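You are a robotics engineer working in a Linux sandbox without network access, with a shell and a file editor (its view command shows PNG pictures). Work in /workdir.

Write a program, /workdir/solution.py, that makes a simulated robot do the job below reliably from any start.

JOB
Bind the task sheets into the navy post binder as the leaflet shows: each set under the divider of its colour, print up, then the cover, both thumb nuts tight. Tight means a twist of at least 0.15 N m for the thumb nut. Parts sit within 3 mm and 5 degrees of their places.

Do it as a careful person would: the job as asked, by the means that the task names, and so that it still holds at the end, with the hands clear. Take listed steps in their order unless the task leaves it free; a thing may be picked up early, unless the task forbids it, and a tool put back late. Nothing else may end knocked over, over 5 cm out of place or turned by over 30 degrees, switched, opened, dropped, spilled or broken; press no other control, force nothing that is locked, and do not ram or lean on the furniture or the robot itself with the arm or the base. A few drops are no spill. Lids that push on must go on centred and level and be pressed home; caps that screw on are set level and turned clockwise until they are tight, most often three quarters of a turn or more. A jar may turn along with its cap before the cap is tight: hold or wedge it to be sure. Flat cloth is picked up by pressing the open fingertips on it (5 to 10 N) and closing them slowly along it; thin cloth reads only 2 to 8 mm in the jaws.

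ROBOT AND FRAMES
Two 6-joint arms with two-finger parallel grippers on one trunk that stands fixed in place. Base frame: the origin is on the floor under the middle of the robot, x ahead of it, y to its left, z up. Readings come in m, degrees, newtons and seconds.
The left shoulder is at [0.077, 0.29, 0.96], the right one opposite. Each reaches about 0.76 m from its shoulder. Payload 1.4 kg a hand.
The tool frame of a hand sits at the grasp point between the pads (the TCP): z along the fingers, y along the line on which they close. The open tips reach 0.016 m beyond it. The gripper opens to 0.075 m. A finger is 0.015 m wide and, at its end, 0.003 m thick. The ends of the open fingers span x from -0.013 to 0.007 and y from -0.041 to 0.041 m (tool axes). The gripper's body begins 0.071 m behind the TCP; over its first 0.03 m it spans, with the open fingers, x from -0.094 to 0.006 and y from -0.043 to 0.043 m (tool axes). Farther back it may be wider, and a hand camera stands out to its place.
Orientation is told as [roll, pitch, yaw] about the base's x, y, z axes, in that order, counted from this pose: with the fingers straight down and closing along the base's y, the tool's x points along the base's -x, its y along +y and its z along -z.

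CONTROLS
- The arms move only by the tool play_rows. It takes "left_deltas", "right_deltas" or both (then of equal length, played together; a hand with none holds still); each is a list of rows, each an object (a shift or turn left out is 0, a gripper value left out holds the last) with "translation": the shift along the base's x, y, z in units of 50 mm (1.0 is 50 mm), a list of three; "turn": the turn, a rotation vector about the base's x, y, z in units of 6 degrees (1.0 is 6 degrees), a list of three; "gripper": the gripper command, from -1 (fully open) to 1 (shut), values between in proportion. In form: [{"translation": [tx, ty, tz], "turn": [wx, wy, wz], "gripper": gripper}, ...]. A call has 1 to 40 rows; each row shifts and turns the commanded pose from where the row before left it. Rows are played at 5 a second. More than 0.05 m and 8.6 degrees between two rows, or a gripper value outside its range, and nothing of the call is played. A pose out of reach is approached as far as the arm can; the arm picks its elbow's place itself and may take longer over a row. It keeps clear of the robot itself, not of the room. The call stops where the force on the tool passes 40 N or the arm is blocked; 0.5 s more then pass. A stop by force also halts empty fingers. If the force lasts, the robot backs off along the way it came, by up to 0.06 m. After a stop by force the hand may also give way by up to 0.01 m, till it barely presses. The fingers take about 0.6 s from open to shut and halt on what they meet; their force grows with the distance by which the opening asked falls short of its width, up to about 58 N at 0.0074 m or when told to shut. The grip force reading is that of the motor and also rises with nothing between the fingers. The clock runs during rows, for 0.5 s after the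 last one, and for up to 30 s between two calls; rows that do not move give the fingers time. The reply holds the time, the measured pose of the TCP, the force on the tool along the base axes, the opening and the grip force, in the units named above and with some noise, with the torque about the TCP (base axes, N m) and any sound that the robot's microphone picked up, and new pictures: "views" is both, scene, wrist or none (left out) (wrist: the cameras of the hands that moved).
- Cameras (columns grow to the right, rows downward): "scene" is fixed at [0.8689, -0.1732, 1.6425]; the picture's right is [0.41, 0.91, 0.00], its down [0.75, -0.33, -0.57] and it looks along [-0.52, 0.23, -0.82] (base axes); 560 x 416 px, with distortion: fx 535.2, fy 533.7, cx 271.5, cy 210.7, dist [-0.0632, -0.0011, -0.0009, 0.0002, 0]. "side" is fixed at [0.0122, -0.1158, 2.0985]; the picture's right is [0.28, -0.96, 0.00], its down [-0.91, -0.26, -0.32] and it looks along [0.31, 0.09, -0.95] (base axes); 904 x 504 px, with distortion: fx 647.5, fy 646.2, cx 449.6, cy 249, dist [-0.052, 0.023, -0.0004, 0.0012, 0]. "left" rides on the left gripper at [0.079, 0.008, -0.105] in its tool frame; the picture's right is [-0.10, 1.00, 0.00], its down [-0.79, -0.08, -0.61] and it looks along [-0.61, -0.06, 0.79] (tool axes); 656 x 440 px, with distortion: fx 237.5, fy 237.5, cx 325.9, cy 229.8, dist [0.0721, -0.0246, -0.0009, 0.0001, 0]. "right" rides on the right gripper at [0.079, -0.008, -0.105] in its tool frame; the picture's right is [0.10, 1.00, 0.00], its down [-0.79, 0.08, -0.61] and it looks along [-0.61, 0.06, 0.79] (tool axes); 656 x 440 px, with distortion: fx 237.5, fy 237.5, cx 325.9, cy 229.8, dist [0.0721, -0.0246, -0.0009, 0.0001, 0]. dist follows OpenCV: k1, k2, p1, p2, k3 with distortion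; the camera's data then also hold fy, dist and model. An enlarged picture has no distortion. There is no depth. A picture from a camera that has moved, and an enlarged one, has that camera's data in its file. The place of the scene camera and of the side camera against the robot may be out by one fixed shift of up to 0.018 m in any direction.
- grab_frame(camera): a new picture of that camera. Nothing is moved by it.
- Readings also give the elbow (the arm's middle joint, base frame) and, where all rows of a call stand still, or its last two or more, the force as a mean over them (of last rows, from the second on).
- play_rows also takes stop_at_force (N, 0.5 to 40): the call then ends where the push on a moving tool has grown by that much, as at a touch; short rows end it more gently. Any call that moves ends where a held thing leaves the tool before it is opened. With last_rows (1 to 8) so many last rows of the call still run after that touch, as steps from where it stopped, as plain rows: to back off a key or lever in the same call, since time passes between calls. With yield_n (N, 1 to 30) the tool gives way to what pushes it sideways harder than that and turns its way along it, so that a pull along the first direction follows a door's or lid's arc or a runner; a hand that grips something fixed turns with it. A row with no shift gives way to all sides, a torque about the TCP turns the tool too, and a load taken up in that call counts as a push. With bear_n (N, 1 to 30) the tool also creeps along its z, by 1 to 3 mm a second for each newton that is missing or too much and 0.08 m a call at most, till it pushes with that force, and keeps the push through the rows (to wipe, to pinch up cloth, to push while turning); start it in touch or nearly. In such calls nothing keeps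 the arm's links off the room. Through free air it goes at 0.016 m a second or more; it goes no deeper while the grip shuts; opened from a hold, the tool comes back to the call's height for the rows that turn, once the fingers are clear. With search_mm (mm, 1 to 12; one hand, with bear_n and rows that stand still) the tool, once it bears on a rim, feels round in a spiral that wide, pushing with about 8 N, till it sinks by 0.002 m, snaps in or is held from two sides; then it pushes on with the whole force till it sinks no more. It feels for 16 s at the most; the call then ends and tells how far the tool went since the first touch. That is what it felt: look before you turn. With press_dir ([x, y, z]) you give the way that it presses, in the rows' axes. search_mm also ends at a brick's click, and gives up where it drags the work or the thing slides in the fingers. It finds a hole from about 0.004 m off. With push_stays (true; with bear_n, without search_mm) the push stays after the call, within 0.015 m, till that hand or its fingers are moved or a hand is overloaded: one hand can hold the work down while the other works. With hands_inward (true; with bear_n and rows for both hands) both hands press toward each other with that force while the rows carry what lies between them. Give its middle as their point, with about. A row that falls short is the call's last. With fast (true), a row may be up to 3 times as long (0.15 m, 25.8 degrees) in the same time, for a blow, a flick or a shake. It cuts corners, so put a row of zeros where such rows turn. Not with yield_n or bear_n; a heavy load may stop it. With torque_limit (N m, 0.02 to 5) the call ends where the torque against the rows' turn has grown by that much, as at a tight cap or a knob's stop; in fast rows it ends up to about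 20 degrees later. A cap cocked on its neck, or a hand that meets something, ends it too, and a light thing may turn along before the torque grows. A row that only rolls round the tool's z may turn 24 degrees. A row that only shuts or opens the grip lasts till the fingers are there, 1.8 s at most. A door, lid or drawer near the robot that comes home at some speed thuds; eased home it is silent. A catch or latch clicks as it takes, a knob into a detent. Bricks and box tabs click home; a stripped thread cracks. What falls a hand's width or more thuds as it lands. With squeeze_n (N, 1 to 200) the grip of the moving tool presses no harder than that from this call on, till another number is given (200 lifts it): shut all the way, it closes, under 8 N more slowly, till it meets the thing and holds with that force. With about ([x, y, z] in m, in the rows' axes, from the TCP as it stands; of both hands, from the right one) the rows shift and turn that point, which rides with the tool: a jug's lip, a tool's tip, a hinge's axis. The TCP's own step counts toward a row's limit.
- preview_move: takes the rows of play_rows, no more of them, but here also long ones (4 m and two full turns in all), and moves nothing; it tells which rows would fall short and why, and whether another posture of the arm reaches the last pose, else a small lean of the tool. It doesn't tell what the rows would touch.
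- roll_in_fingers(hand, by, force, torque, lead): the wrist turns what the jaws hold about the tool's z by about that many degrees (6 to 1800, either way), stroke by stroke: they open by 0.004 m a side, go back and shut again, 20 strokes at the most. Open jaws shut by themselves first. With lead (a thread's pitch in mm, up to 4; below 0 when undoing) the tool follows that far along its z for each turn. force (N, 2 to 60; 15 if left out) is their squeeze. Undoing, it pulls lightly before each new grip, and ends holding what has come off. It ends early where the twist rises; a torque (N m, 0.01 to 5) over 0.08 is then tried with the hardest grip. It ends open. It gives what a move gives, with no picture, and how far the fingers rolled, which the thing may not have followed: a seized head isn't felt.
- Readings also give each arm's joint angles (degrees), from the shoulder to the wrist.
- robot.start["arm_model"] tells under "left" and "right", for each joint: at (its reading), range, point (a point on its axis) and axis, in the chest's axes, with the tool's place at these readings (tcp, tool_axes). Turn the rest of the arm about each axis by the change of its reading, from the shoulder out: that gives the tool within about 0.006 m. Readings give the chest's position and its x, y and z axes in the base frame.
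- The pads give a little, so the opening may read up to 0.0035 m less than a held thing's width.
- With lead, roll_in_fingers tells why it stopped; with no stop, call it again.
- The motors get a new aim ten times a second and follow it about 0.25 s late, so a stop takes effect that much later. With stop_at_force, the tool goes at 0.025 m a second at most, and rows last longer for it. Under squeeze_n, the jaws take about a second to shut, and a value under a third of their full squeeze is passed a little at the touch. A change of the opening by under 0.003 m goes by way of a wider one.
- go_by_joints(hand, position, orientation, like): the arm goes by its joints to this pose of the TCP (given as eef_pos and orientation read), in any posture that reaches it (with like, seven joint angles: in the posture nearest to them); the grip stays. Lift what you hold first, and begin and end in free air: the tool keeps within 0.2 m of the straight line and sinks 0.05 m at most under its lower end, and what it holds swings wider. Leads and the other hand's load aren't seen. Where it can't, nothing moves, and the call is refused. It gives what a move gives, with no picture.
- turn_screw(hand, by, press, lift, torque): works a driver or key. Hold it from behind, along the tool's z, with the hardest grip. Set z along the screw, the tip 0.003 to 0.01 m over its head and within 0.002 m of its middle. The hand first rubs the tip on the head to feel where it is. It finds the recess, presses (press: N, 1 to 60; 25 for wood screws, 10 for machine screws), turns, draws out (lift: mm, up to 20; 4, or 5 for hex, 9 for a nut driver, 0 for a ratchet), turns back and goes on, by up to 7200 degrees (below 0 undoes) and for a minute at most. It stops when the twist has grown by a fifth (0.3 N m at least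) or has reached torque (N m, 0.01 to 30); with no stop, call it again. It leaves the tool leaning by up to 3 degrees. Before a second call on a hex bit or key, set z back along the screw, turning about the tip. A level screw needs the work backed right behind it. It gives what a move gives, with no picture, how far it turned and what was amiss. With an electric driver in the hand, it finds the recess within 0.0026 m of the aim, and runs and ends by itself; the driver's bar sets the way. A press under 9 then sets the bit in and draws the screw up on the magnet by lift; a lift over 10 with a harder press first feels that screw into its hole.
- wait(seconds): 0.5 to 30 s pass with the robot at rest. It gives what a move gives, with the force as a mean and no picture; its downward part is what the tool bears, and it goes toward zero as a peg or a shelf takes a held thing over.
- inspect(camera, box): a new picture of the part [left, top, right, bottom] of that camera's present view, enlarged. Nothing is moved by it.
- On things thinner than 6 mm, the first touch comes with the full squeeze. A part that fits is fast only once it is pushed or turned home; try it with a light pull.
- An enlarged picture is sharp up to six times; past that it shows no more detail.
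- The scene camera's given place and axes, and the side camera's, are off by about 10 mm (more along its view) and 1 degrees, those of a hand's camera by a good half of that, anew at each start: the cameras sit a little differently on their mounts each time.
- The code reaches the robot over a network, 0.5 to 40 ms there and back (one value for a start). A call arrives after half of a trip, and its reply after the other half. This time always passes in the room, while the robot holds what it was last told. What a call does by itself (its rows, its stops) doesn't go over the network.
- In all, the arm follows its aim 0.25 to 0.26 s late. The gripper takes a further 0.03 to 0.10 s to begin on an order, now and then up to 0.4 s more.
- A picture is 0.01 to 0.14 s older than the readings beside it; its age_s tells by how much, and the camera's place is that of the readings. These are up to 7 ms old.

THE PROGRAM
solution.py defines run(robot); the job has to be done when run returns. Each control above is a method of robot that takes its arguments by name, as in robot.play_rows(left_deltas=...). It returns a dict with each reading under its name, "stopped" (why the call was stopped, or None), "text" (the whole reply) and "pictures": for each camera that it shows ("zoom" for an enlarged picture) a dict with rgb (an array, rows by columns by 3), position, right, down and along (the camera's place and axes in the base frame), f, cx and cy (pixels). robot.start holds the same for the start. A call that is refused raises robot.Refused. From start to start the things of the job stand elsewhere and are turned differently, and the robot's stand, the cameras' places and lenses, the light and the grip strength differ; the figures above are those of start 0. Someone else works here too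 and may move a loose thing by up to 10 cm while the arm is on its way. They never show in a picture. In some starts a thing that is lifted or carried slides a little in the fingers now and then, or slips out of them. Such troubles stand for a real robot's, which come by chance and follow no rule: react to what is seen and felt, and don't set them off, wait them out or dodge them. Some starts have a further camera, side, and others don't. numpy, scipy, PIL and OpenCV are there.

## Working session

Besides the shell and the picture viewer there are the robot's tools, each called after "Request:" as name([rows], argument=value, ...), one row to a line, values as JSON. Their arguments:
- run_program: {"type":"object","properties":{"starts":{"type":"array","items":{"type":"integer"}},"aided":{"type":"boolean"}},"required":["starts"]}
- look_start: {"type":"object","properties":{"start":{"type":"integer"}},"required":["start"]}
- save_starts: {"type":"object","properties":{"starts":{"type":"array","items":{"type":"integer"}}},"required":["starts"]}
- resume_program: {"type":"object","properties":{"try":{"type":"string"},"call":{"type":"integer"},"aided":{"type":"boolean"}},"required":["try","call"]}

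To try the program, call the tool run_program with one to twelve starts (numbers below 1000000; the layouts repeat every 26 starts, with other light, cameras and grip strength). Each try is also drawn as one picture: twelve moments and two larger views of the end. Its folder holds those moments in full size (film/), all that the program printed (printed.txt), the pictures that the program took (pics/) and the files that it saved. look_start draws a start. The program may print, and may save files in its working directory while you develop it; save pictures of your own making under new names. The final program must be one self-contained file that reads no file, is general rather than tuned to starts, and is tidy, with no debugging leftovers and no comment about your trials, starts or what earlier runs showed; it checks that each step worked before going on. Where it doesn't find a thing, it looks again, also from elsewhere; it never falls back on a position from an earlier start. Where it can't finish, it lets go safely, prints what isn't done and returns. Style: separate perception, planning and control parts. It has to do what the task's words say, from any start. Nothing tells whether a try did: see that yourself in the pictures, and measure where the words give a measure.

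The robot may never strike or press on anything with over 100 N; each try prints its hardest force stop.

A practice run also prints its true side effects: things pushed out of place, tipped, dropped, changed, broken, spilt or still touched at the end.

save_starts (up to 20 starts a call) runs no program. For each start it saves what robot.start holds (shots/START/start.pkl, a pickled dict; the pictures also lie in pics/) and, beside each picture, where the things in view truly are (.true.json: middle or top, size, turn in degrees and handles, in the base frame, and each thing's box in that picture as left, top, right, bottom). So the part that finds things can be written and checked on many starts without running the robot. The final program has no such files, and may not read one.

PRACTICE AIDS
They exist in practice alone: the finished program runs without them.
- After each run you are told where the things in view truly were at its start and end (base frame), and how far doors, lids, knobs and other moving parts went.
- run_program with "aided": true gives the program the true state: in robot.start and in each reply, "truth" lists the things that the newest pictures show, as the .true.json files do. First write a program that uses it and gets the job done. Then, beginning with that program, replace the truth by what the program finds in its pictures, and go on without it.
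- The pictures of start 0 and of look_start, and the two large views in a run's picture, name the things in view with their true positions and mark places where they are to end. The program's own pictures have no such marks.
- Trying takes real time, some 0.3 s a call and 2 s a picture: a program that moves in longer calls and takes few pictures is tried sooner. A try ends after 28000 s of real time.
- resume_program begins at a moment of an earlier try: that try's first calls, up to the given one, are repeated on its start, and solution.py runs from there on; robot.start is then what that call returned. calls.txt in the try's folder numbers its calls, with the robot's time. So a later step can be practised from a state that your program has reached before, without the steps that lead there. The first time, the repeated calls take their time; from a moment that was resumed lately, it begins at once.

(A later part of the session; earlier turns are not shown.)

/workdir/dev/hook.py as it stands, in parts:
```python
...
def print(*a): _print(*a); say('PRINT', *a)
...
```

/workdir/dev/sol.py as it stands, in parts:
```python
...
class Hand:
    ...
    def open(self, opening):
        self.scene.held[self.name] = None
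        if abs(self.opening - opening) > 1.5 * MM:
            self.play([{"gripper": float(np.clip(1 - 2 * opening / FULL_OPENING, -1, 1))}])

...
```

```bash
cd /workdir/dev && cat src/55_task.py
```

```text
SHEET_OPENING = 0.016
SHEET_PITCH = 8 * DEG      # the fore edge rides higher than the holes, for the gripper's body to clear the desk


def edge_grasp(sheet, hand, along, tilt, rolled=False, depth=0.006):
    """A tool's pose in a sheet's frame: the right hand's on the fore edge, the left hand's on the spine."""
    edge = shift(sheet.fore, 0, 0) if hand == "right" else shift(sheet.spine, 0, 0) @ turn(0, 0, np.pi)
    square = frame(np.array([[0.0, 0.0, -1.0], [-1.0, 0.0, 0.0], [0.0, 1.0, 0.0]]))
    return edge @ shift(-depth, along, 0) @ square @ turn(0, -tilt, 0) @ turn(0, 0, np.pi * rolled)


def edge_grasps(sheet, hand, depth=0.006):
    places = ((-0.04, 30), (0.0, 0), (0.04, -30), (0.0, 30), (0.0, -30), (-0.06, 45), (0.06, -45))
    return [edge_grasp(sheet, hand, along, tilt * DEG, rolled, depth) for along, tilt in places for rolled in (False, True)]


def filing_grasp(sheet):
    return edge_grasps(sheet, "right")[0]


def sheet_exit(scene, hand):
    """Tool poses that take a sheet that has just been gripped up to where it is free of the sorter."""
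    room, tool, sorter = Room(scene, hand, alone=True), scene.pose(hand), scene.pose("sorter")
    first = shift(0, 0, 0.04) @ tool
    ways = grid([0.05, 0.08, 0.12, 0.16, 0.18, 0.2], [0.0, 0.03, 0.06, 0.09], np.array([0, -10, -20, 10]) * DEG)
    for up, back, swing in sorted(ways, key=lambda way: way[0] + way[1] + 0.15 * abs(way[2])):
        end = shift(*tool[:3, 3] + [0, 0, up] - back * sorter[:3, 0]) @ turn(*swing * sorter[:3, 1]) @ frame(tool[:3, :3])
        joints = room.reach(end, room.here, TRANSIT_CLEARANCE)
        if joints is None:
            continue
        load = move(end, room.load[:, :3]) + np.array([0.03, 0.06, 0.09])[:, None, None] * sorter[:3, 1]
        if (min(box_distance(load, *solid).min() for solid in room.solids) > TRANSIT_CLEARANCE
                and room.line([first, end], room.here) is not None):
            return first, end
    return (first,)


def over_posts(height, back=0.0):
    """A carried sheet's pose in the binder's frame, with its holes so high over the desk."""
    return shift(back, 0, height) @ turn(0, -SHEET_PITCH, 0)


def filing_ease(room, binder, grasp=filing_grasp(SHEETS[0])):
    """Below zero if the right arm has little room to lay a sheet that it holds so into a binder that stands so."""
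    ease, joints = np.inf, None
    for height, back in ((0.028, 0), (0.028, 0.05), (0.07, 0.04)):
        joints = room.arm.solve(binder @ over_posts(height, back) @ grasp, joints)
        if joints is None:
            return -1.0
        ease = min(ease, room.slack(joints) / (10 * DEG), (room.clearance(joints) - 0.008) / 0.025)
    return ease


def filing_room(scene, *without):
    return Room(scene, "right", without=("desk", "binder", *without), opening=0.01, empty=True, alone=True)


def binder_suits(scene):
    room, binder = filing_room(scene), scene.pose("binder")
    ease = filing_ease(room, binder)
    if ease < -0.3 or plate_gap(scene, [binder @ PLATE_MIDDLE])[0] < 0:
        return False
    return ease > 0.1 or ease > filing_ease(room, binder_place(scene) @ inverse(PLATE_MIDDLE)) - 0.3


def grasp_suits(scene, sheet):
    """Whether the sheet in the right hand is held well enough to be laid into the binder."""
    room, binder, grasp = filing_room(scene), scene.pose("binder"), scene.pose("right", sheet.name)
    bite = -box_distance(move(grasp, [0, 0, TIP_Z]), np.eye(4), (sheet.body[0] - [0, 0, 1], sheet.body[1] + [0, 0, 1]))
    return bite > 0.007 and filing_ease(room, binder, grasp) > min(0.0, filing_ease(room, binder)) - 0.25


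def plate_gap(scene, middles):
    """For poses of the plate's middle: its least distance from the things on the desk and from the desk's edge."""
    half = (PLATE[1] - PLATE[0]) / 2
    rim = np.array([p for p in grid(np.linspace(-1, 1, 12), np.linspace(-1, 1, 15), [1.0]) if np.abs(p[:2]).max() == 1])
    points = np.array([move(pose, rim * half) for pose in middles])
    gaps = [box_distance(points, *solid).min(1) for solid in scene.solids(without=("desk", "binder"))]
    return np.min(gaps + [np.array([pose[0, 3] for pose in middles]) - scene.front - 0.08], 0)


def desk_steps(stops):
    """Short steps (x, y, yaw) from stop to stop."""
    return [a + (b - a) * share for a, b in zip(stops, stops[1:])
            for share in np.linspace(0, 1, int(np.linalg.norm((b - a) * [1, 1, 0.12]) / 0.015) + 2)[1:]]


def binder_place(scene, *without):
    """The best place on the desk for the middle of the binder."""
    room, middle, now = filing_room(scene, *without), (scene.front + scene.back) / 2, yaw_of(scene.pose("binder"))

    def merit(place):
        (x, y, yaw), pose = place, on_desk(*place)
        ease = min(filing_ease(room, pose @ inverse(PLATE_MIDDLE)), (plate_gap(scene, [pose])[0] - 0.01) / 0.02, 1)
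        return ease - 0.1 * abs(wrap(yaw - now)) - abs(x - middle) - 0.5 * abs(y - 0.38)

    best = max(grid(middle + np.array([-0.04, -0.02, 0, 0.02]), np.arange(0.26, 0.47, 0.04),
                    np.arange(-120, -59, 15) * DEG), key=merit)
    return on_desk(*max(best + grid([-0.01, 0, 0.01], [-0.02, 0, 0.02], [-5 * DEG, 0, 5 * DEG]), key=merit))


def nut_in_the_way(scene):
    """A loose nut that leaves the right hand too little room to lay sheets wherever the binder stands, or None."""
    def best_ease(*without):
        return filing_ease(filing_room(scene, *without), binder_place(scene, *without) @ inverse(PLATE_MIDDLE))

    ease = best_ease()
    return next((name for name in scene.loose_nuts() if ease < 0.4 and best_ease(name) > ease + 0.3), None)


def filing_space(scene):
    """Points that the binder and the right hand will take up while sheets are laid."""
    binder = binder_place(scene) @ inverse(PLATE_MIDDLE)
    tools = [binder @ over_posts(0.028, back) @ filing_grasp(SHEETS[0]) for back in (0, 0.05)]
    plate = grid(*np.linspace(*PLATE, 8).T)
    return np.vstack([move(binder, plate)] + [move(tool, hand_balls(0.01)[:, :3]) for tool in tools])


def binder_way(scene):
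    """Poses along which the binder's middle gets to a place that suits the right arm."""
    start, goal, middle = scene.pose("binder") @ PLATE_MIDDLE, binder_place(scene), (scene.front + scene.back) / 2
    ways = []
    for x, y, laps in grid(middle + np.array([-0.05, -0.025, 0]), np.arange(0.2, 0.47, 0.05), [0, 1]):
        angle = wrap(yaw_of(goal) - yaw_of(start))
        angle -= laps * np.sign(angle) * 2 * np.pi
        for early, late in ((0, 1), (0.5, 0.5), (0, 0.5)):
            stops = np.array([[*start[:2, 3], 0], [x, y, early * angle], [x, y, late * angle], [*goal[:2, 3], angle]])
            way = [on_desk(sx, sy, yaw_of(start) + yaw) for sx, sy, yaw in desk_steps(stops)]
            ways.append((len(way) + 400 * np.maximum(0, 0.012 - plate_gap(scene, way)).sum(), way))
    return min(ways, key=lambda pair: pair[0])[1]


POST_OPENING = 0.026


def post_stroke(scene, way):
    """The grasp of a post, in the binder's frame, that gets farthest along a way, and how many steps it gets."""
    room, binder = Room(scene, "left", without=("desk", "binder"), opening=POST_OPENING), scene.pose("binder")
    strokes = []
    for post, yaw, tilt in itertools.product(POSTS, np.arange(-120, 121, 20) * DEG, np.array([0, 15, 30]) * DEG):
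        height = min(stack_top(scene.bound) + 0.008 + 0.008 * np.sin(tilt), POST_TOP - 0.006)
        pose = upright(*move(binder, post + [0, 0, height]), yaw, tilt) @ shift(0, 0, -TIP_Z)
        joints = room.reach(pose, clearance=0.008)
        if joints is None or room.reach(shift(0, 0, 0.07) @ pose, joints, 0.008) is None:
            continue
        grasp = inverse(binder) @ pose
        steps, ease = room.extent([middle @ inverse(PLATE_MIDDLE) @ grasp for middle in way], 0.008, joints)
        if steps:
            strokes.append((steps + ease - tilt / (10 * DEG) + scene.whim(), grasp, steps))
    return max(strokes, key=lambda stroke: stroke[0])[1:] if strokes else (None, 0)


def stack_nudges(sheet):
    """Pushes, as two points each in the binder's frame, for a sheet that hangs: on its edges, or down between the posts."""
    edges = [([0.004, side * sheet.half_length], [0, side]) for side in (-1, 1)] + [([sheet.spine, 0], [-1, 0])]
    nudges = [(np.r_[np.add(edge, 0.018 * np.array(out)), THREAD_FOOT - 0.003], np.r_[edge, THREAD_FOOT - 0.005])
              for edge, out in edges]
    return nudges + [([0.003, 0, POST_TOP + 0.005], [0.003, 0, THREAD_FOOT - 0.004])]


def pushing_poses(scene, points):
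    """Poses of the shut left hand with its tips at two points and its rear away from the push, or None."""
    room, way = Room(scene, "left", without=("binder", "desk")), unit(points[1] - points[0])
    for tilt, yaw in grid(np.array([0, 15, 30]) * DEG, np.array([0, 30, -30, 60, -60, 90, -90, 120, -120]) * DEG):
        poses = [upright(*point, yaw, tilt) @ shift(0, 0, -TIP_Z) for point in points]
        path = room.visit([shift(0, 0, 0.05) @ poses[0], *poses]) if poses[0][:3, 0] @ way > -0.2 else None
        if path is not None and room.clearance(path).min() > 0.006:
            return poses
    return None


def is_threaded(scene, sheet):
    """Whether a sheet has come down print up with both holes over the posts."""
    pose = scene.pose(sheet.name, "binder")
    holes = move(pose, POSTS) - POSTS
    return pose[2, 2] > 0.9 and np.abs(holes[:, :2]).max() < 3 * MM and holes[:, 2].max() < POST_TOP - 2 * MM


@dataclass
class Pick:
    """How a hand takes a fallen sheet by an edge. The poses are the tool's, in the sheet's frame."""
    hand: str
    grasp: np.ndarray
    opening: float
    beside: np.ndarray
    under: np.ndarray      # the lower finger is under the edge
    raised: np.ndarray     # the sheet has been hinged up to the slope of the fingers


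def hook(sheet, hand, grasp, dip):
    """A pick with the fingers sloping against the sheet by an angle: above zero from the side of its print."""
    near, far, out = (sheet.fore, sheet.spine, 1) if hand == "right" else (sheet.spine, sheet.fore, -1)
    hinge = shift(far, 0, 0) @ turn(0, -out * dip, 0) @ shift(-far, 0, 0)
    opening, edge = SHEET_OPENING + 0.03 * abs(np.sin(dip)), np.array([near, 0, 0])
    lift = np.sign(dip) * ((opening - sheet.thickness) / 2 - 0.004) * hinge[:3, 2]
    under = shift(*edge - move(hinge, edge) + lift) @ hinge @ grasp
    return Pick(hand, grasp, opening, shift(out * 0.05, 0, 0) @ under, under, hinge @ grasp)


def edge_pick(scene, sheet):
    """The best pick of a fallen sheet, or None if no finger fits under its long edges."""
    pose, picks = scene.pose(sheet.name), []
    for hand, depth, dip in itertools.product(HANDS, (0.006, -0.002), np.array([0, 12, 24, 36]) * DEG):
        room = Room(scene, hand, without=[sheet.name], alone=True)
        for index, grasp in enumerate(edge_grasps(sheet, hand, depth)):
            pick = hook(sheet, hand, grasp, dip * np.sign(pose[2, 2]))
            room.opening = pick.opening
            if room.hand_clearance(pose @ pick.under, pick.opening) < 1.5 * MM:
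                continue
            path = room.visit([pose @ pick.beside, pose @ pick.under, shift(0, 0, 0.04) @ pose @ pick.raised])
            if path is not None and (gaps := room.clearance(path)).min() > 1.5 * MM:
                ease = min(room.slack(path).min() / (8 * DEG), gaps[1] / 0.006, gaps[[0, 2]].min() / 0.012, 1)
                handy = 60 * depth - dip - 0.03 * index + 0.5 * (hand == "right" and index == 0)
                picks.append((ease + handy + scene.whim(), pick))
    return max(picks, key=lambda pair: pair[0])[1] if picks else None


PINCH_CORNER = 0.005     # x of the fingertips' square corner, in the tool's frame
PINCH_SQUEEZE = 15       # N; a harder grip rides up out of the hole
SPINE_HEIGHT, OVERHANG = 0.047, 0.045
PROPPED_YAW = -78 * DEG  # a sheet that points this way has its spine toward the left hand


def face_up(pose):
    """The frame of a lying sheet, turned over about its x if the print is down."""
    return pose if pose[2, 2] > 0 else pose @ turn(np.pi, 0, 0)


def pinch_width(sheet):
    return sheet.half_length - POSTS[1, 1] - HOLE_RADIUS


def hole_pinch(sheet, post, way):
    """A tool's pose on a lying sheet: one fingertip's corner at the top of a hole, the other past the short edge."""
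    side = np.sign(POSTS[post, 1])
    lean = turn(-side * (sheet.thickness - 1.5 * MM) / 2 / pinch_width(sheet), 0, 0)
    return (shift(*POSTS[post] + [0, 0, sheet.thickness / 2]) @ lean @ upright(0, 0, 0, (1 - way) * np.pi / 2, 35 * DEG)
            @ shift(-PINCH_CORNER, side * way * (pinch_width(sheet) / 2 + 0.005), -TIP_Z))


def prop_way(scene, sheet):
    """Poses along which a lying sheet is drawn, with its spine raised, until that overhangs the posts."""
    binder = scene.pose("binder")
    start = inverse(binder) @ face_up(scene.pose(sheet.name)) @ sheet.middle
    skew = np.clip(wrap(PROPPED_YAW - yaw_of(binder)), -25 * DEG, 25 * DEG)
    angle, along = wrap(yaw_of(start) - skew), np.array([np.cos(skew), np.sin(skew)])
    goal = (sheet.middle[0, 3] - sheet.spine - OVERHANG) * along
    if abs(angle) > 50 * DEG:
        turning = [[0.14, 0, skew + angle], [0.14, 0, skew]]
    else:
        turning = [[*goal + np.clip(np.linalg.norm(start[:2, 3] - goal) / 2, 0, 0.07) * along, skew]]
    stops = np.array([[*start[:2, 3], skew + angle], *turning, [*goal, skew]])
    raised = inverse(sheet.middle) @ shift(0, 0, SPINE_HEIGHT) @ turn(0, 12 * DEG, 0)
    return [binder @ shift(x, y, 0) @ turn(0, 0, yaw) @ raised for x, y, yaw in [stops[0], *desk_steps(stops)]]


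def pinch_stroke(scene, sheet, way):
    """The hole pinch that gets farthest along a way, and how many steps it gets."""
    room = Room(scene, "left", without=("desk", "binder", sheet.name), opening=FULL_OPENING, alone=True)
    lies, strokes = face_up(scene.pose(sheet.name)), []
    for post, side in itertools.product((0, 1), (1, -1)):
        grasp = hole_pinch(sheet, post, side)
        steps, ease = room.extent([lies @ grasp] + [pose @ grasp for pose in way], 0.006)
        if steps > 2:
            strokes.append((steps + ease + 3 * scene.whim(), grasp, steps - 1))
    return max(strokes, key=lambda stroke: stroke[0])[1:] if strokes else (None, 0)


HANDOVER_OPENING = 0.034


def meeting(scene, sheet, giver, grasps):
    """A pose in the air at which a carried sheet can change hands, and the first of some grasps that can take it."""
    held = scene.pose(giver, sheet.name)
    giving = Room(scene, giver, alone=True)
    taking = Room(scene, OTHER[giver], opening=HANDOVER_OPENING, alone=True)
    places = grid([0.36, 0.42, 0.48], [0.05, 0.15, -0.05], [1.1, 1.16], np.array([-80, -100, -120]) * DEG,
                  np.array([0, -30, 150, 180]) * DEG)
    poses = [shift(x, y, z) @ turn(0, 0, yaw) @ turn(roll, 0, 0) @ inverse(sheet.middle) for x, y, z, yaw, roll in places]
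    given = [(ease, pose) for pose in poses if (ease := giving.ease([pose @ held, pose @ held @ shift(0, 0, -0.05)])) > 0]
    for grasp in grasps:
        eases = [min(1.0, ease, taking.ease([pose @ grasp, pose @ grasp @ shift(0, 0, -0.07)])) for ease, pose in given]
        if max(eases, default=0) > 0.15:
            return given[np.argmax(eases)][1], grasp
    raise Trouble(f"there is no place to hand the {sheet.name} over")


def waiting_pose(scene):
    """Joint angles at which the right hand keeps its sheet clear of the binder."""
    room, name = Room(scene, "right", alone=True), scene.held["right"]
    held = inverse(SHEET_NAMED[name].middle) @ scene.pose("right", name)
    for z, y, x, yaw in grid([1.02, 1.1], [-0.05, 0.03, 0.1], [0.38, 0.44], np.array([-70, -90, -110]) * DEG):
        if (joints := room.reach(shift(x, y, z) @ turn(0, 0, yaw) @ held, clearance=TRANSIT_CLEARANCE)) is not None:
            return joints
    raise Trouble("the right hand has no place to wait")


def laying_pose(scene, hand):
    """A tool pose at which a carried sheet slopes down to the free desk, with its far edge about to touch."""
    sheet = SHEET_NAMED[scene.held[hand]]
    room, held = Room(scene, hand, without=["desk"], alone=True), scene.pose(hand, sheet.name)
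    far, out = (sheet.spine, 1) if hand == "right" else (sheet.fore, -1)
    ys = scene.pose("sorter")[1, 3] + np.array([0.27, 0.32, 0.23, 0.4, 0.5])
    for slope, y, yaw, roll in grid(np.array([14, 25]) * DEG, ys, np.array([-90, -110, -70]) * DEG, [0, np.pi]):
        lies = on_desk((scene.front + scene.back) / 2, y, yaw) @ inverse(sheet.middle)
        pose = lies @ shift(far, 0, 0.006) @ turn(0, -out * slope, 0) @ shift(-far, 0, 0) @ turn(roll, 0, 0) @ held
        if all(room.reach(shift(0, 0, height) @ pose, clearance=0.003) is not None for height in (0, 0.04)):
            return pose
    raise Trouble(f"there is no place to lay the {sheet.name} down")


def taker_grasps(sheet, hand):
    """The grasps by which a hand takes a sheet from the other, the most useful first."""
    grasps = edge_grasps(sheet, hand)
    return [grasps[i] for i in ((0, 3, 2) if hand == "right" else (5, 13, 4))]


NUT_OPENING = 0.042
STROKE_OPENING = 0.035
NUT_APPROACH = 0.05
STROKE_TILT = np.arctan(ROLL_AXIS_X / WRIST_Z)     # the wrist stands still over the nut while the hand turns


def nut_grasp(yaw, tilt=0.0):
    """The tool's pose in a nut's frame, with the fingertips a little past the middle of its wheel."""
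    return upright(0, 0, (NUT_HEIGHT - NUT_WHEEL) / 2, yaw, tilt) @ shift(0, 0, 0.0035 - TIP_Z)


def nut_ease(room, pose):
    """Below zero if a hand cannot come down to a tool pose at a nut and shut there."""
    tips = min(room.hand_clearance(pose, opening) for opening in (NUT_OPENING, 2 * NUT_RADIUS)) / 0.002
    path = room.visit([shift(0, 0, 0.006) @ pose, pose @ shift(0, 0, -NUT_APPROACH)]) if tips > -0.6 else None
    if path is None:
        return -1.0
    path = np.linspace(*path, 4)
    return min(1.0, tips, (room.clearance(path).min() - 0.001) / 0.005, room.slack(path).min() / (8 * DEG))


def fit_to_screw(grasp):
    """Whether a nut that is held so can be set on a post in view of the hand's camera."""
    return grasp[2, 2] < -0.8 and grasp[2, 0] < 0.15 and abs(grasp[2, 1]) < 0.2


def nut_pick(scene, name):
    """The hand that is to take a nut and its grasp, or None."""
    nut, picks = scene.pose(name), []
    for hand in HANDS:
        room = Room(scene, hand, without=[name], opening=NUT_OPENING, alone=True)
        for yaw, tilt in grid(np.arange(0, 360, 15) * DEG, np.array([0, 15, 30, 45, 60, 75, -20, -40, -60]) * DEG):
            pose = nut @ nut_grasp(yaw, tilt)
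            if pose[2, 2] > -0.65 or abs(pose[2, 1]) > 0.4:
                continue
            short = np.clip(0.002 - room.hand_clearance(pose, NUT_OPENING), 0, 0.003)
            grasp = nut_grasp(yaw, tilt) @ shift(0, 0, -short)
            if (ease := nut_ease(room, nut @ grasp)) > -0.6:
                direct = hand == "left" and fit_to_screw(grasp) and ease > 0
                handy = STROKE_TILT if hand == "left" else 30 * DEG
                awkward = 2 * abs(tilt - handy) + 3 * abs(pose[2, 1]) + 0.1 * abs(yaw_of(pose @ FINGERS_DOWN))
                picks.append((ease + 4 * min(ease, 0) + 2 * direct - awkward - 150 * short + scene.whim(), hand, grasp))
    return max(picks, key=lambda pick: pick[0])[1:] if picks else None


def nut_stop(scene, hand, name):
    """A free place to let a carried nut go, so that it comes to stand where the left hand can take it squarely."""
    room, grasp = Room(scene, hand, opening=NUT_OPENING, empty=True, alone=True), scene.pose(hand, name)
    left = Room(scene, "left", opening=NUT_OPENING, empty=True, alone=True)
    around = grid([-0.018, 0, 0.018], [-0.018, 0, 0.018], [0.004])
    tilt = np.arcsin(-grasp[2, 0])
    slant = np.clip(tilt - np.clip(tilt, 0, 25 * DEG), -25 * DEG, 25 * DEG)
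    slanted = shift(0, 0, 0.8 * NUT_HUB * abs(slant)) @ turn(*slant * grasp[:3, 1])
    solids, stops = scene.solids(without=["desk"]), []
    places = grid(scene.front + np.geomspace(0.02, 0.15, 8), np.arange(-0.09, 0.25, 0.03))
    if scene.bound < len(SHEETS):
        taken = filing_space(scene)[:, :2]
        places = [place for place in grid(np.arange(scene.front + 0.06, scene.back - 0.05, 0.03), np.arange(0, 0.55, 0.03))
                  if np.linalg.norm(taken - place, axis=1).min() > 0.05]
    for x, y in places:
        foot = np.array([x, y, scene.support([x, y, 0])])
        if (foot[2] > DESK_Z + 0.01 or any(scene.support(foot + offset) != foot[2] for offset in around)
                or min(box_distance(foot + around, *solid).min() for solid in solids) < 0.002):
            continue
        lies = shift(*foot) @ shift(0, 0, NUT_HEIGHT / 2)
        onward = max(nut_ease(left, lies @ nut_grasp(yaw * DEG, STROKE_TILT)) for yaw in (-60, -20, 20))
        for yaw in np.arange(-20, 101, 30) * DEG * (1 if hand == "right" else -1) if onward > 0 else ():
            place = lies @ turn(0, 0, yaw - yaw_of(grasp @ FINGERS_DOWN)) @ slanted
            ease = min(onward, nut_ease(room, place @ grasp))
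            if ease > 0:
                far = np.linalg.norm(foot - scene.pose(name)[:3, 3])
                stops.append((ease + min(x - scene.front, 0.06) / 0.05 - 30 * (foot[2] - DESK_Z) - far / 2, place))
    if not stops:
        raise Trouble("there is no place to set a nut down")
    return max(stops, key=lambda stop: stop[0])[1]


def nut_on_post(post, height):
    """A nut's pose in the binder's frame, with its foot so high over a post's tip."""
    return shift(*POSTS[post]) @ shift(0, 0, POST_TOP + NUT_HEIGHT / 2 + height)


def nut_stroke(scene, name, nut, grasp, longest):
    """Angles about a nut's axis, falling, through which the left hand can turn it."""
    room = Room(scene, "left", without=("binder", "desk", name), opening=NUT_OPENING, empty=True)
    angles = np.arange(180, -180, -10) * DEG - yaw_of(nut @ grasp @ FINGERS_DOWN)
    for clearance in (0.012, 0.003):
        runs, joints = [[]], None
        for angle in angles:
            joints = room.reach(nut @ turn(0, 0, angle) @ grasp, joints, clearance)
            if joints is None:
                runs.append([])
            else:
                runs[-1].append(angle)
        run = max(runs, key=len)
        if len(run) > 10:
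            break
    if len(run) < 5:
        raise Trouble("the left hand has no room to turn the thumb nut")
    spare = max(0, len(run) - 1 - round(longest / (10 * DEG)))
    return run[spare // 2:len(run) - (spare + 1) // 2]
```

```bash
cd /workdir/dev && awk 'length>120{print FILENAME":"FNR": "length}' src/*.py; cat > unused.py <<'EOF'
import ast,re,collections
src=open('/workdir/dev/sol.py').read(); t=ast.parse(src)
names=collections.Counter(re.findall(r'[A-Za-z_]\w*',src))
for n in ast.walk(t):
    if isinstance(n,(ast.FunctionDef,ast.ClassDef)) and names[n.name]<2 and not n.name.startswith('__'): print('def',n.name)
for n in t.body:
    if isinstance(n,ast.Assign):
        for m in ast.walk(n):
            if isinstance(m,ast.Name) and isinstance(m.ctx,ast.Store) and m.id.isupper() and names[m.id]<2: print('const',m.id)
    if isinstance(n,(ast.Import,ast.ImportFrom)):
        for a in n.names:
            if names[(a.asname or a.name)]<2: print('import',a.name)
for f in ast.walk(t):
    if isinstance(f,ast.FunctionDef):
        st={m.id for m in ast.walk(f) if isinstance(m,ast.Name) and isinstance(m.ctx,ast.Store)}|{a.arg for a in f.args.args}
        ld={m.id for m in ast.walk(f) if isinstance(m,ast.Name) and isinstance(m.ctx,ast.Load)}
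        u=st-ld-{'_','self'}
        if u: print('local',f.name,u)
attrs=collections.Counter(m.attr for m in ast.walk(t) if isinstance(m,ast.Attribute) and isinstance(m.ctx,ast.Load))
print({m.attr for m in ast.walk(t) if isinstance(m,ast.Attribute) and isinstance(m.ctx,ast.Store) and not attrs[m.attr]})
EOF
python3 unused.py; cat src/00_head.py
```

```text
src/00_head.py:163: 122
src/30_vision.py:324: 121
src/30_vision.py:341: 121
src/40_search.py:100: 123
src/40_search.py:107: 125
src/40_search.py:120: 131
src/40_search.py:186: 121
src/45_eyes.py:218: 124
src/45_eyes.py:220: 122
src/50_plan.py:120: 121
src/55_task.py:14: 124
src/55_task.py:27: 122
src/55_task.py:154: 124
src/55_task.py:279: 122
src/55_task.py:280: 122
src/55_task.py:375: 123
src/60_ctl.py:133: 121
src/70_job.py:482: 121
src/70_job.py:563: 122
{'pixels'}
"""Binds the task sheets into the navy post binder.

The left hand turns the binder by one of its posts so that it faces the right arm, then holds
its camera over the posts. The right hand takes each sheet from the sorter, brings its holes
over the posts under that camera and lowers it. The left hand screws on the thumb nuts.

Parts: the work, geometry, kinematics, estimation, perception, planning, control, the job.
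Lengths are in metres, angles in radians, poses are 4 x 4 matrices.
"""
import functools
import itertools
from contextlib import suppress
from dataclasses import dataclass

import cv2
import numpy as np
from scipy.ndimage import gaussian_filter1d
from scipy.spatial.transform import Rotation

MM = 1e-3
DEG = np.pi / 180
HANDS = ("left", "right")
OTHER = {"left": "right", "right": "left"}


class Trouble(Exception):
    """A step did not work."""


class Slipped(Trouble):
    """What a hand carried has left its fingers."""


# =============================================================================================
# The work
#
# A sheet's frame lies midway between its holes, in its middle plane: x to the fore edge, y to
# the top of the page, z out of the print. The binder's frame has the same axes and lies on the
# desk between the posts. The sorter's frame lies on the desk under its middle, x along the slots.
# =============================================================================================

DESK_Z = 0.75
PLATE = (np.array([-0.018, -0.110, 0.0]), np.array([0.152, 0.110, 0.0033]))
POSTS = np.array([[0.0, -0.04, 0.0], [0.0, 0.04, 0.0]])
POST_RADIUS, POST_COLLAR, POST_TOP = 0.0025, 0.0011, 0.0344
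POST_BOX = np.array([[-POST_RADIUS, -POST_RADIUS, 0], [POST_RADIUS, POST_RADIUS, POST_TOP]])
THREAD_FOOT, TIP_RADIUS = 0.0254, 0.0015     # a post narrows at a ledge, and has a flat top
HOLE_RADIUS = 0.00325
NUT_RADIUS, NUT_HEIGHT = 0.0125, 0.014
NUT_FACE, NUT_HUB, NUT_BORE = 0.0121, 0.0075, 0.00284   # radii
NUT_WHEEL = 0.010                            # the height of the knurled wheel, which stands on the hub
NUT_BOX = (-np.array([NUT_RADIUS, NUT_RADIUS, NUT_HEIGHT / 2]), np.array([NUT_RADIUS, NUT_RADIUS, NUT_HEIGHT / 2]))
SORTER_BASE = (np.array([-0.105, -0.135, 0.0]), np.array([0.105, 0.135, 0.006]))
SORTER_WALLS = (np.array([-0.062, -0.122, 0.0]), np.array([0.062, 0.078, 0.052]))
BEAM = (np.array([-0.2, -0.43, 0.82]), np.array([0.16, 0.43, 0.89]))     # carries the arms
TRUNK = (np.array([-0.2, -0.436, 0.0]), BEAM[1] + 0.006)                 # the arms keep out of this
LEAFLET_LEAN, LEAFLET_TOP, CLUTTER_TOP = 20 * DEG, 1.02, 0.86            # what stands at the desk's rear


@dataclass(frozen=True)
class Sheet:
    name: str
    colour: str
    slot: float             # across the sorter
    thickness: float
    spine: float = -0.012   # x of the two long edges
    fore: float = 0.136
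    half_length: float = 0.105
    tab: tuple = ()         # y from, y to

    @property
    def body(self):
        half = self.thickness / 2
        return (np.array([self.spine, -self.half_length, -half]),
                np.array([self.fore, self.half_length, half]))

    @property
    def middle(self):
        return shift((self.spine + self.fore) / 2, 0, 0)

    @property
    def boxes(self):
        if not self.tab:
            return [self.body]
        half = self.thickness / 2
        return [self.body, (np.array([self.fore, self.tab[0], -half]),
                            np.array([self.fore + 0.014, self.tab[1], half]))]

    @property
    def in_sorter(self):
        """Its pose in the sorter: spine down, print to the left."""
        axes = np.array([[0.0, 1.0, 0.0], [0.0, 0.0, 1.0], [1.0, 0.0, 0.0]])
        return frame(axes, [0.0, self.slot, SORTER_BASE[1][2] - self.spine])


# In the order of the leaflet, from the bottom up.
SHEETS = (
    Sheet("yellow task sheet set", "pale yellow", -0.0230, 0.0045),
    Sheet("yellow divider", "yellow", -0.1150, 0.002, tab=(-0.10, -0.04)),
    Sheet("pink task sheet set", "pale pink", -0.0850, 0.0045),
    Sheet("pink divider", "pink", 0.0710, 0.002, tab=(-0.03, 0.03)),
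    Sheet("blue task sheet set", "pale blue", 0.0390, 0.0045),
    Sheet("blue divider", "blue", -0.0530, 0.002, tab=(0.04, 0.10)),
    Sheet("navy binder cover", "navy", 0.0080, 0.003, spine=-0.018, fore=0.152, half_length=0.110),
)


SHEET_NAMED = {sheet.name: sheet for sheet in SHEETS}


def stack_top(count):
    """Height over the desk of the binder with so many sheets in it."""
    return PLATE[1][2] + sum(sheet.thickness for sheet in SHEETS[:count])


def bound_pose(index, hang=0.0):
    """Pose of a sheet in the binder's frame. It rests on its fore edge, and its holes may hang so far up the posts."""
    sheet = SHEETS[index]
    return (shift(sheet.fore, 0, stack_top(index) + sheet.thickness / 2) @ turn(0, (POST_COLLAR + hang) / sheet.fore, 0)
            @ shift(-sheet.fore, 0, 0))


def hinge_step(index, hang):
    return to_step(inverse(bound_pose(index)) @ bound_pose(index, hang))


# =============================================================================================
# Geometry
# =============================================================================================

def frame(axes=None, origin=(0.0, 0.0, 0.0)):
    pose = np.eye(4)
    if axes is not None:
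        pose[:3, :3] = axes
    pose[:3, 3] = origin
    return pose


def shift(x, y, z):
    return frame(None, (x, y, z))


def turn(x, y, z):
    """The turn given by a rotation vector."""
    return frame(cv2.Rodrigues(np.array([x, y, z], float))[0])


def on_desk(x, y, yaw):
    return shift(x, y, DESK_Z) @ turn(0, 0, yaw)


def inverse(pose):
    return frame(pose[:3, :3].T, -pose[:3, :3].T @ pose[:3, 3])


def to_pose(step):
    """A shift and a rotation vector, six numbers, as a pose."""
    return shift(*step[:3]) @ turn(*step[3:])


def to_poses(steps):
    poses = np.tile(np.eye(4), steps.shape[:-1] + (1, 1))
    poses[..., :3, :3] = Rotation.from_rotvec(steps[..., 3:].reshape(-1, 3)).as_matrix().reshape(poses[..., :3, :3].shape)
    poses[..., :3, 3] = steps[..., :3]
    return poses


def to_step(pose):
    return np.r_[pose[:3, 3], Rotation.from_matrix(pose[:3, :3]).as_rotvec()]


def move(pose, points):
    return np.asarray(points) @ pose[:3, :3].T + pose[:3, 3]


def yaw_of(pose):
    return np.arctan2(pose[1, 0], pose[0, 0])


def wrap(angle):
    return (angle + np.pi) % (2 * np.pi) - np.pi


def unit(vectors):
    return vectors / np.maximum(np.linalg.norm(vectors, axis=-1, keepdims=True), 1e-12)


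def corners(box):
    return np.array(list(itertools.product(*zip(*box))))


def box_distance(points, pose, box):
    """Distance of points from a box, below zero inside it."""
    local = move(inverse(pose), points)
    beyond = np.maximum(box[0] - local, local - box[1])
    return np.linalg.norm(np.maximum(beyond, 0), axis=-1) + np.minimum(beyond.max(-1), 0)


def between(start, end, share):
    """A pose on the straight way from one to another."""
    twist = Rotation.from_matrix(end[:3, :3] @ start[:3, :3].T).as_rotvec()
    return frame(turn(*share * twist)[:3, :3] @ start[:3, :3], start[:3, 3] + share * (end[:3, 3] - start[:3, 3]))


def grid(*axes):
    return np.stack(np.meshgrid(*axes, indexing="ij"), -1).reshape(-1, len(axes))


def outline(box, margin=0.0, counts=(8, 10)):
    """Points (x, y) round a box as seen from above."""
    low, high = box[0][:2] - margin, box[1][:2] + margin
    shares = grid(*(np.linspace(0, 1, count) for count in counts))
    return low + (high - low) * shares[np.abs(shares - 0.5).max(1) == 0.5]


PLATE_MIDDLE = shift(*(PLATE[0] + PLATE[1]) / 2 * [1, 1, 0])


def spread(shift_sigma, turn_sigma):
    """Six standard deviations of a pose, each triple given whole or as one number."""
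    return np.r_[np.broadcast_to(shift_sigma, 3), np.broadcast_to(turn_sigma, 3)]
```

```bash
cd /workdir/dev && cat src/50_plan.py src/60_ctl.py
```

```text
# =============================================================================================
# Planning
# =============================================================================================

JOINT_MARGIN = np.array([4, 4, 14, 4, 12, 4]) * DEG
TRANSIT_CLEARANCE = 20 * MM
ARM_GAP = 15 * MM       # the arms keep this much farther from each other than from things


def upright(x, y, z, yaw=0.0, tilt=0.0, lean=0.0):
    """A tool pose with the fingers down, tilted away from its camera's side, leant to the left, then turned."""
    return shift(x, y, z) @ turn(0, 0, yaw) @ turn(lean, 0, 0) @ FINGERS_DOWN @ turn(0, -tilt, 0)


class Room:
    """The free room of one arm, as the scene stands now. Joint angles are true ones."""

    def __init__(self, scene, hand, without=(), opening=None, empty=False, alone=False):
        self.arm = scene.belief.arms[hand]
        self.here = scene.belief.true_joints(hand)
        self.error = self.here - scene.belief.joints[hand]
        self.opening = scene.belief.opening[hand] if opening is None else opening
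        self.load = None if empty else scene.load(hand)
        self.solids = scene.solids(without)
        self.other = None if alone else scene.balls(OTHER[hand])
        self.front, self.back, self.margin = scene.front, scene.back, JOINT_MARGIN

    def slack(self, joints):
        return self.arm.slack(joints - self.error, self.margin)

    def clearance(self, joints):
        centres, radii = arm_balls(self.arm, joints, self.opening, self.load)
        gap = np.min([(box_distance(centres, pose, box) - radii).min(-1) for pose, box in self.solids], 0)
        if self.other is not None:
            gap = np.minimum(gap, ball_gap(centres, radii, *self.other) - ARM_GAP)
        if self.load is not None:
            load = centres[..., -len(self.load):, :]
            apart = np.linalg.norm(load[..., None, :] - centres[..., None, :6, :], axis=-1)
            over_desk = load[..., 0].mean(-1) - self.front - 0.01
            gap = np.minimum(gap, np.minimum((apart - radii[:6]).min((-1, -2)), over_desk))
        return gap

    def reach(self, pose, near=None, clearance=None):
        """Joint angles for a tool pose, or None if it is out of reach or has less than that clearance."""
        joints = self.arm.solve(pose, near)
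        if joints is None or self.slack(joints) < 0 or (clearance is not None and self.clearance(joints) < clearance):
            return None
        return joints

    def hand_clearance(self, pose, opening):
        balls = hand_balls(opening)
        return min((box_distance(move(pose, balls[:, :3]), *solid) - balls[:, 3]).min() for solid in self.solids)

    def visit(self, poses, near=None, partly=False):
        """Joint angles for poses that lie near each other; None, or those of the first ones, if one is out of reach."""
        path = []
        for pose in poses:
            near = self.reach(pose, near)
            if near is None:
                return np.array(path) if partly else None
            path.append(near)

    def ease(self, poses):
        """From 1 up if the arm is at ease at all these poses in the air, below zero if one cannot be had."""
        path = self.visit(poses)
        if path is None:
            return -1.0
        return min(self.slack(path).min() / (12 * DEG), (self.clearance(path).min() - 0.015) / 0.025)

    def extent(self, poses, clearance, near=None):
        """How many of a run of poses the arm gets through, and from 0 to 1 how far it keeps from its limits."""
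        path = self.visit(poses, near, partly=True)
        count = int(np.argmax(np.r_[self.clearance(path) < clearance, True])) if len(path) else 0
        return count, min(1.0, self.slack(path[:count]).min() / (10 * DEG)) if count else 0.0

    def line(self, poses, near=None, clearance=None):
        """Joint angles along straight ways through poses, or None."""
        path = [self.reach(poses[0], near)]
        for start, end in zip(poses, poses[1:]):
            step = to_step(inverse(start) @ end)
            count = int(max(np.linalg.norm(step[:3]) / 0.012, np.linalg.norm(step[3:]) / (5 * DEG))) + 1
            for i in range(1, count + 1):
                if path[-1] is not None:
                    path.append(self.reach(between(start, end, i / count), path[-1]))
        if path[-1] is None or (clearance is not None and self.clearance(np.array(path)).min() < clearance):
            return None

    def route(self, goal):
        """A way through free air to the goal's joint angles: straight if it can be, else by random trees."""
        ends = np.array([self.here, goal])
        at_ends, slack = self.clearance(ends) - 2 * MM, min(0.0, self.slack(ends).min() - 1e-3)

        def free(a, b):
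            steps = np.linspace(a, b, int(np.abs(b - a).max() / (2 * DEG)) + 2)
            for part in (steps[::-4], steps):
                eased = (at_ends + 0.06 * np.linalg.norm(part[:, None] - ends, axis=2)).min(1)
                if (self.clearance(part) < np.minimum(wanted, eased)).any():
                    return False
            return self.slack(b) >= slack

        for wanted in (TRANSIT_CLEARANCE, TRANSIT_CLEARANCE / 2):
            path = ends if free(*ends) else tree_search(ends, free)
            if path is not None:
                return path if self.load is None else self.lowered(path, free)
        raise Trouble("no free way for the arm")

    def lowered(self, path, free):
        """Bend a way so that the load keeps low and over the middle of the desk."""
        def price(joints):
            load = (self.arm.forward(joints) @ np.r_[self.load[:, :3].mean(0), 1])[..., :3]
            return (0.15 + load[..., 2] - DESK_Z + 1.5 * np.abs(load[..., 0] - (self.front + self.back) / 2)
                    + 12 * np.maximum(0, 2 * TRANSIT_CLEARANCE - self.clearance(joints)))

        path = np.vstack([np.linspace(a, b, int(np.abs(b - a).max() / (25 * DEG)) + 2)[:-1]
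                          for a, b in zip(path, path[1:])] + [path[-1]])
        prices, rng = price(path), np.random.default_rng(0)
        for sigma, i in itertools.product(np.geomspace(9, 3, 10) * DEG, range(1, len(path) - 1)):
            tries = np.vstack([path[i], (2 * path[i] + path[i - 1] + path[i + 1]) / 4 + sigma * rng.normal(size=(20, 6)),
                               path[i] + sigma * rng.normal(size=(20, 6))])
            own = price(tries)
            costs = sum(np.linalg.norm(tries - path[j], axis=1) ** 1.5 * (own + prices[j]) for j in (i - 1, i + 1))
            for k in np.argsort(costs)[:3]:
                if k == 0 or (free(path[i - 1], tries[k]) and free(tries[k], path[i + 1])):
                    path[i], prices[i] = tries[k], own[k]
                    break
        return path


def tree_search(ends, free):
    """Grow a random tree from each end. Returns a way if they meet, else None."""
    rng = np.random.default_rng(0)
    trees = [[(ends[0], None)], [(ends[1], None)]]
    for attempt in range(1500):
        aim = ends[0] + rng.random() * (ends[1] - ends[0]) + rng.normal(size=6) * rng.uniform(8, 35) * DEG
        own, other = trees[attempt % 2], trees[1 - attempt % 2]
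        parent = min(own, key=lambda node: np.linalg.norm(node[0] - aim))
        step = aim - parent[0]
        joints = parent[0] + step * min(1.0, 25 * DEG / np.linalg.norm(step))
        if not free(parent[0], joints):
            continue
        own.append((joints, parent))
        partner = min(other, key=lambda node: np.linalg.norm(node[0] - joints))
        if free(joints, partner[0]):
            path = branch(own[-1])[::-1] + branch(partner)
            return shortened(path if attempt % 2 == 0 else path[::-1], free)
    return None


def ball_gap(centres, radii, other_centres, other_radii):
    squares = (np.square(centres).sum(-1)[..., None] + np.square(other_centres).sum(-1)
               - 2 * centres @ other_centres.T)
    return (np.sqrt(np.maximum(squares, 0)) - radii[:, None] - other_radii).min((-1, -2))


def branch(node):
    return [node[0]] + (branch(node[1]) if node[1] else [])


def shortened(path, free):
    for _ in range(2):
        points = [a + (b - a) * share for a, b in zip(path, path[1:]) for share in (0, 0.5)] + [path[-1]]
        path, at = [points[0]], 0
        while at < len(points) - 1:
            at = next((i for i in range(len(points) - 1, at + 1, -1) if free(points[at], points[i])), at + 1)
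            path.append(points[at])


GAZE = unit(np.array([0.0, -0.32, 1.0]))     # in a hand camera's frame: clear of the fingers


def viewpoints(scene, hand, point, distance=0.27, yaws=(0, -25, 25, -50, 50, -75, 75), tilts=(0, 12, 24, 36)):
    """Joint angles, the likeliest first, at which a hand's camera has a point in view above the fingers."""
    room = Room(scene, hand)
    in_tool = move(scene.pose(f"{hand} camera", hand), distance * GAZE)
    ways = itertools.product(yaws, tilts)
    for yaw, tilt in sorted(ways, key=lambda way: abs(way[0] - yaws[0]) + 2 * way[1] + 50 * scene.whim()):
        joints = room.reach(upright(*point, yaw * DEG, tilt * DEG) @ shift(*-in_tool), clearance=TRANSIT_CLEARANCE)
        if joints is not None:
            yield joints


# =============================================================================================
# Control
# =============================================================================================

ROW_SHIFT, ROW_TURN = 0.05, 6 * DEG     # the units of play_rows
LONGEST_LEAD = 0.03                     # of the command over an arm that is free to follow
TOUCH = 20                              # N; the joints' friction alone does not read so high


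def to_rows(poses):
    return [{"translation": ((b[:3, 3] - a[:3, 3]) / ROW_SHIFT).tolist(),
             "turn": (Rotation.from_matrix(b[:3, :3] @ a[:3, :3].T).as_rotvec() / ROW_TURN).tolist()}
            for a, b in zip(poses, poses[1:])]


class Hand:
    """Moves one arm to where the belief says it truly has to be."""

    def __init__(self, robot, scene, name):
        self.robot, self.scene, self.name = robot, scene, name
        self.belief, self.arm = scene.belief, scene.belief.arms[name]
        self.command = self.belief.joints[name].copy()   # the pose last commanded, as joint angles
        self.force = 0.0

    @property
    def pose(self):
        return self.belief.pose(self.name)

    @property
    def opening(self):
        return self.belief.opening[self.name]

    def room(self, **options):
        return Room(self.scene, self.name, **options)

    def play(self, rows, **options):
        """Returns why the rows were stopped, or None."""
        try:
            reply = self.robot.play_rows(**{f"{self.name}_deltas": rows}, **options)
        except self.robot.Refused as refusal:
            self.rebase()
            raise Trouble(f"the {self.name} arm refused a move: {refusal}") from None
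        self.belief.take_readings(reply)
        self.force = np.linalg.norm(reply[f"{self.name}_ft_force"])
        if reply["stopped"]:
            self.rebase()
            load = self.scene.held[self.name]
            if load and "left the tool" in reply["stopped"]:
                self.scene.held[self.name] = None
                self.belief.hang(load, None, spread(0.05, 30 * DEG))
                raise Slipped(f"the {load} slipped out of the fingers")
        return reply["stopped"]

    def rebase(self):
        self.command = self.belief.joints[self.name].copy()

    def follow(self, path, speed, keep_corners=False, **options):
        """Play a way in true joint angles, keeping the command's present lead. Returns why it stopped, or None."""
        motors = np.array([self.belief.joints[self.name]] + [self.belief.motor_joints(self.name, at) for at in path])
        poses = self.arm.forward(np.linspace(motors[:-1], motors[1:], 9))
        strides = 8 * np.diff(poses, axis=0)
        counts = 1e-6 + np.max([np.linalg.norm(strides[..., :3, 3], axis=2).max(0) / (speed / 5),
                                np.linalg.norm(strides[..., :3, :3], axis=(2, 3)).max(0) / np.sqrt(2) / (7.5 * DEG),
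                                np.abs(np.diff(motors, axis=0)).max(1) / (speed * 25 * DEG)], 0)
        marks = np.r_[0, np.cumsum(np.ceil(counts) if keep_corners else counts)]
        samples = np.linspace(0, marks[-1], int(np.ceil(marks[-1])) + 1)
        commands = self.command - motors[0] + np.array([np.interp(samples, marks, joint) for joint in motors.T]).T
        rows = to_rows(self.arm.forward(commands))
        self.command = commands[-1]
        for first in range(0, len(rows), 40):
            stopped = self.play(rows[first:first + 40], **options)
            if stopped:
                return stopped
        return self.unwind()

    def unwind(self):
        """If the arm has been held up far short of its command, take the command back to it, and say so."""
        reached, command = self.arm.forward(np.array([self.belief.joints[self.name], self.command]))
        if np.linalg.norm((reached - command)[:3, 3]) < LONGEST_LEAD:
            return None
        self.play(to_rows([between(command, reached, share) for share in np.linspace(0, 1, 9)]))
        self.rebase()
        return "held up"

    def travel(self, goal, path=None):
        """Go through free air to true joint angles."""
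        stopped = self.follow((self.room().route(goal) if path is None else path)[1:], 0.18, keep_corners=True)
        if stopped or np.linalg.norm(self.pose[:3, 3] - self.arm.forward(goal)[:3, 3]) > 0.02:
            raise Trouble(f"the {self.name} arm did not get through: {stopped or 'it fell short'}")

    def go_to(self, pose):
        joints = self.room().reach(pose)
        if joints is None:
            raise Trouble(f"a pose is out of the {self.name} arm's reach")
        self.travel(joints)

    def try_slide(self, *poses, speed=0.06, **options):
        """Go straight through tool poses. Returns why it was stopped, or None."""
        room = self.room(alone=True)
        room.margin = np.full(6, 0.5 * DEG)
        path = room.line([self.pose, *poses], room.here)
        if path is None:
            raise Trouble(f"a pose is out of the {self.name} arm's reach")
        return self.follow(path[1:], speed, **options)

    def slide(self, *poses, speed=0.06):
        stopped = self.try_slide(*poses, speed=speed)
        if stopped:
            raise Trouble(f"the {self.name} hand was {stopped}")

    def rise(self, height):
        """Go straight up, as far toward that height as the arm reaches."""
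        for share in (1.0, 0.6, 0.3):
            if self.room(alone=True).reach(shift(0, 0, share * height) @ self.pose) is not None:
                return self.slide(shift(0, 0, share * height) @ self.pose, speed=0.08)

    def settle(self, pose, point=(0.0, 0.0, TIP_Z), within=0.5 * MM, tries=4):
        """Work off the lag of the joints until a point of the tool is where the pose puts it, or it meets something."""
        for left in reversed(range(tries + 1)):
            if self.force > TOUCH:
                return self.slide(self.pose @ shift(0, 0, -3 * MM))
            miss = np.linalg.norm(move(self.pose, point) - move(pose, point))
            if not left or (miss < within and np.linalg.norm(to_step(inverse(pose) @ self.pose)[3:]) < 0.6 * DEG):
                return
            self.slide(pose)

    def open(self, opening):
        self.scene.held[self.name] = None
        if abs(self.opening - opening) > 1.5 * MM:
            self.play([{"gripper": float(np.clip(1 - 2 * opening / FULL_OPENING, -1, 1))}])

    def shut(self, thinnest=-1.0, thickest=1.0, squeeze=200):
        """Grip, as hard as the hand can unless told otherwise, and tell if what is between the fingers is that thick."""
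        for _ in range(2):
            if not self.play([{"gripper": 1.0}], squeeze_n=squeeze):
                break
        return thinnest < self.opening < thickest

    def carry(self, name, sigmas):
        self.belief.hang(name, self.name, sigmas)
        self.scene.held[self.name] = name
```

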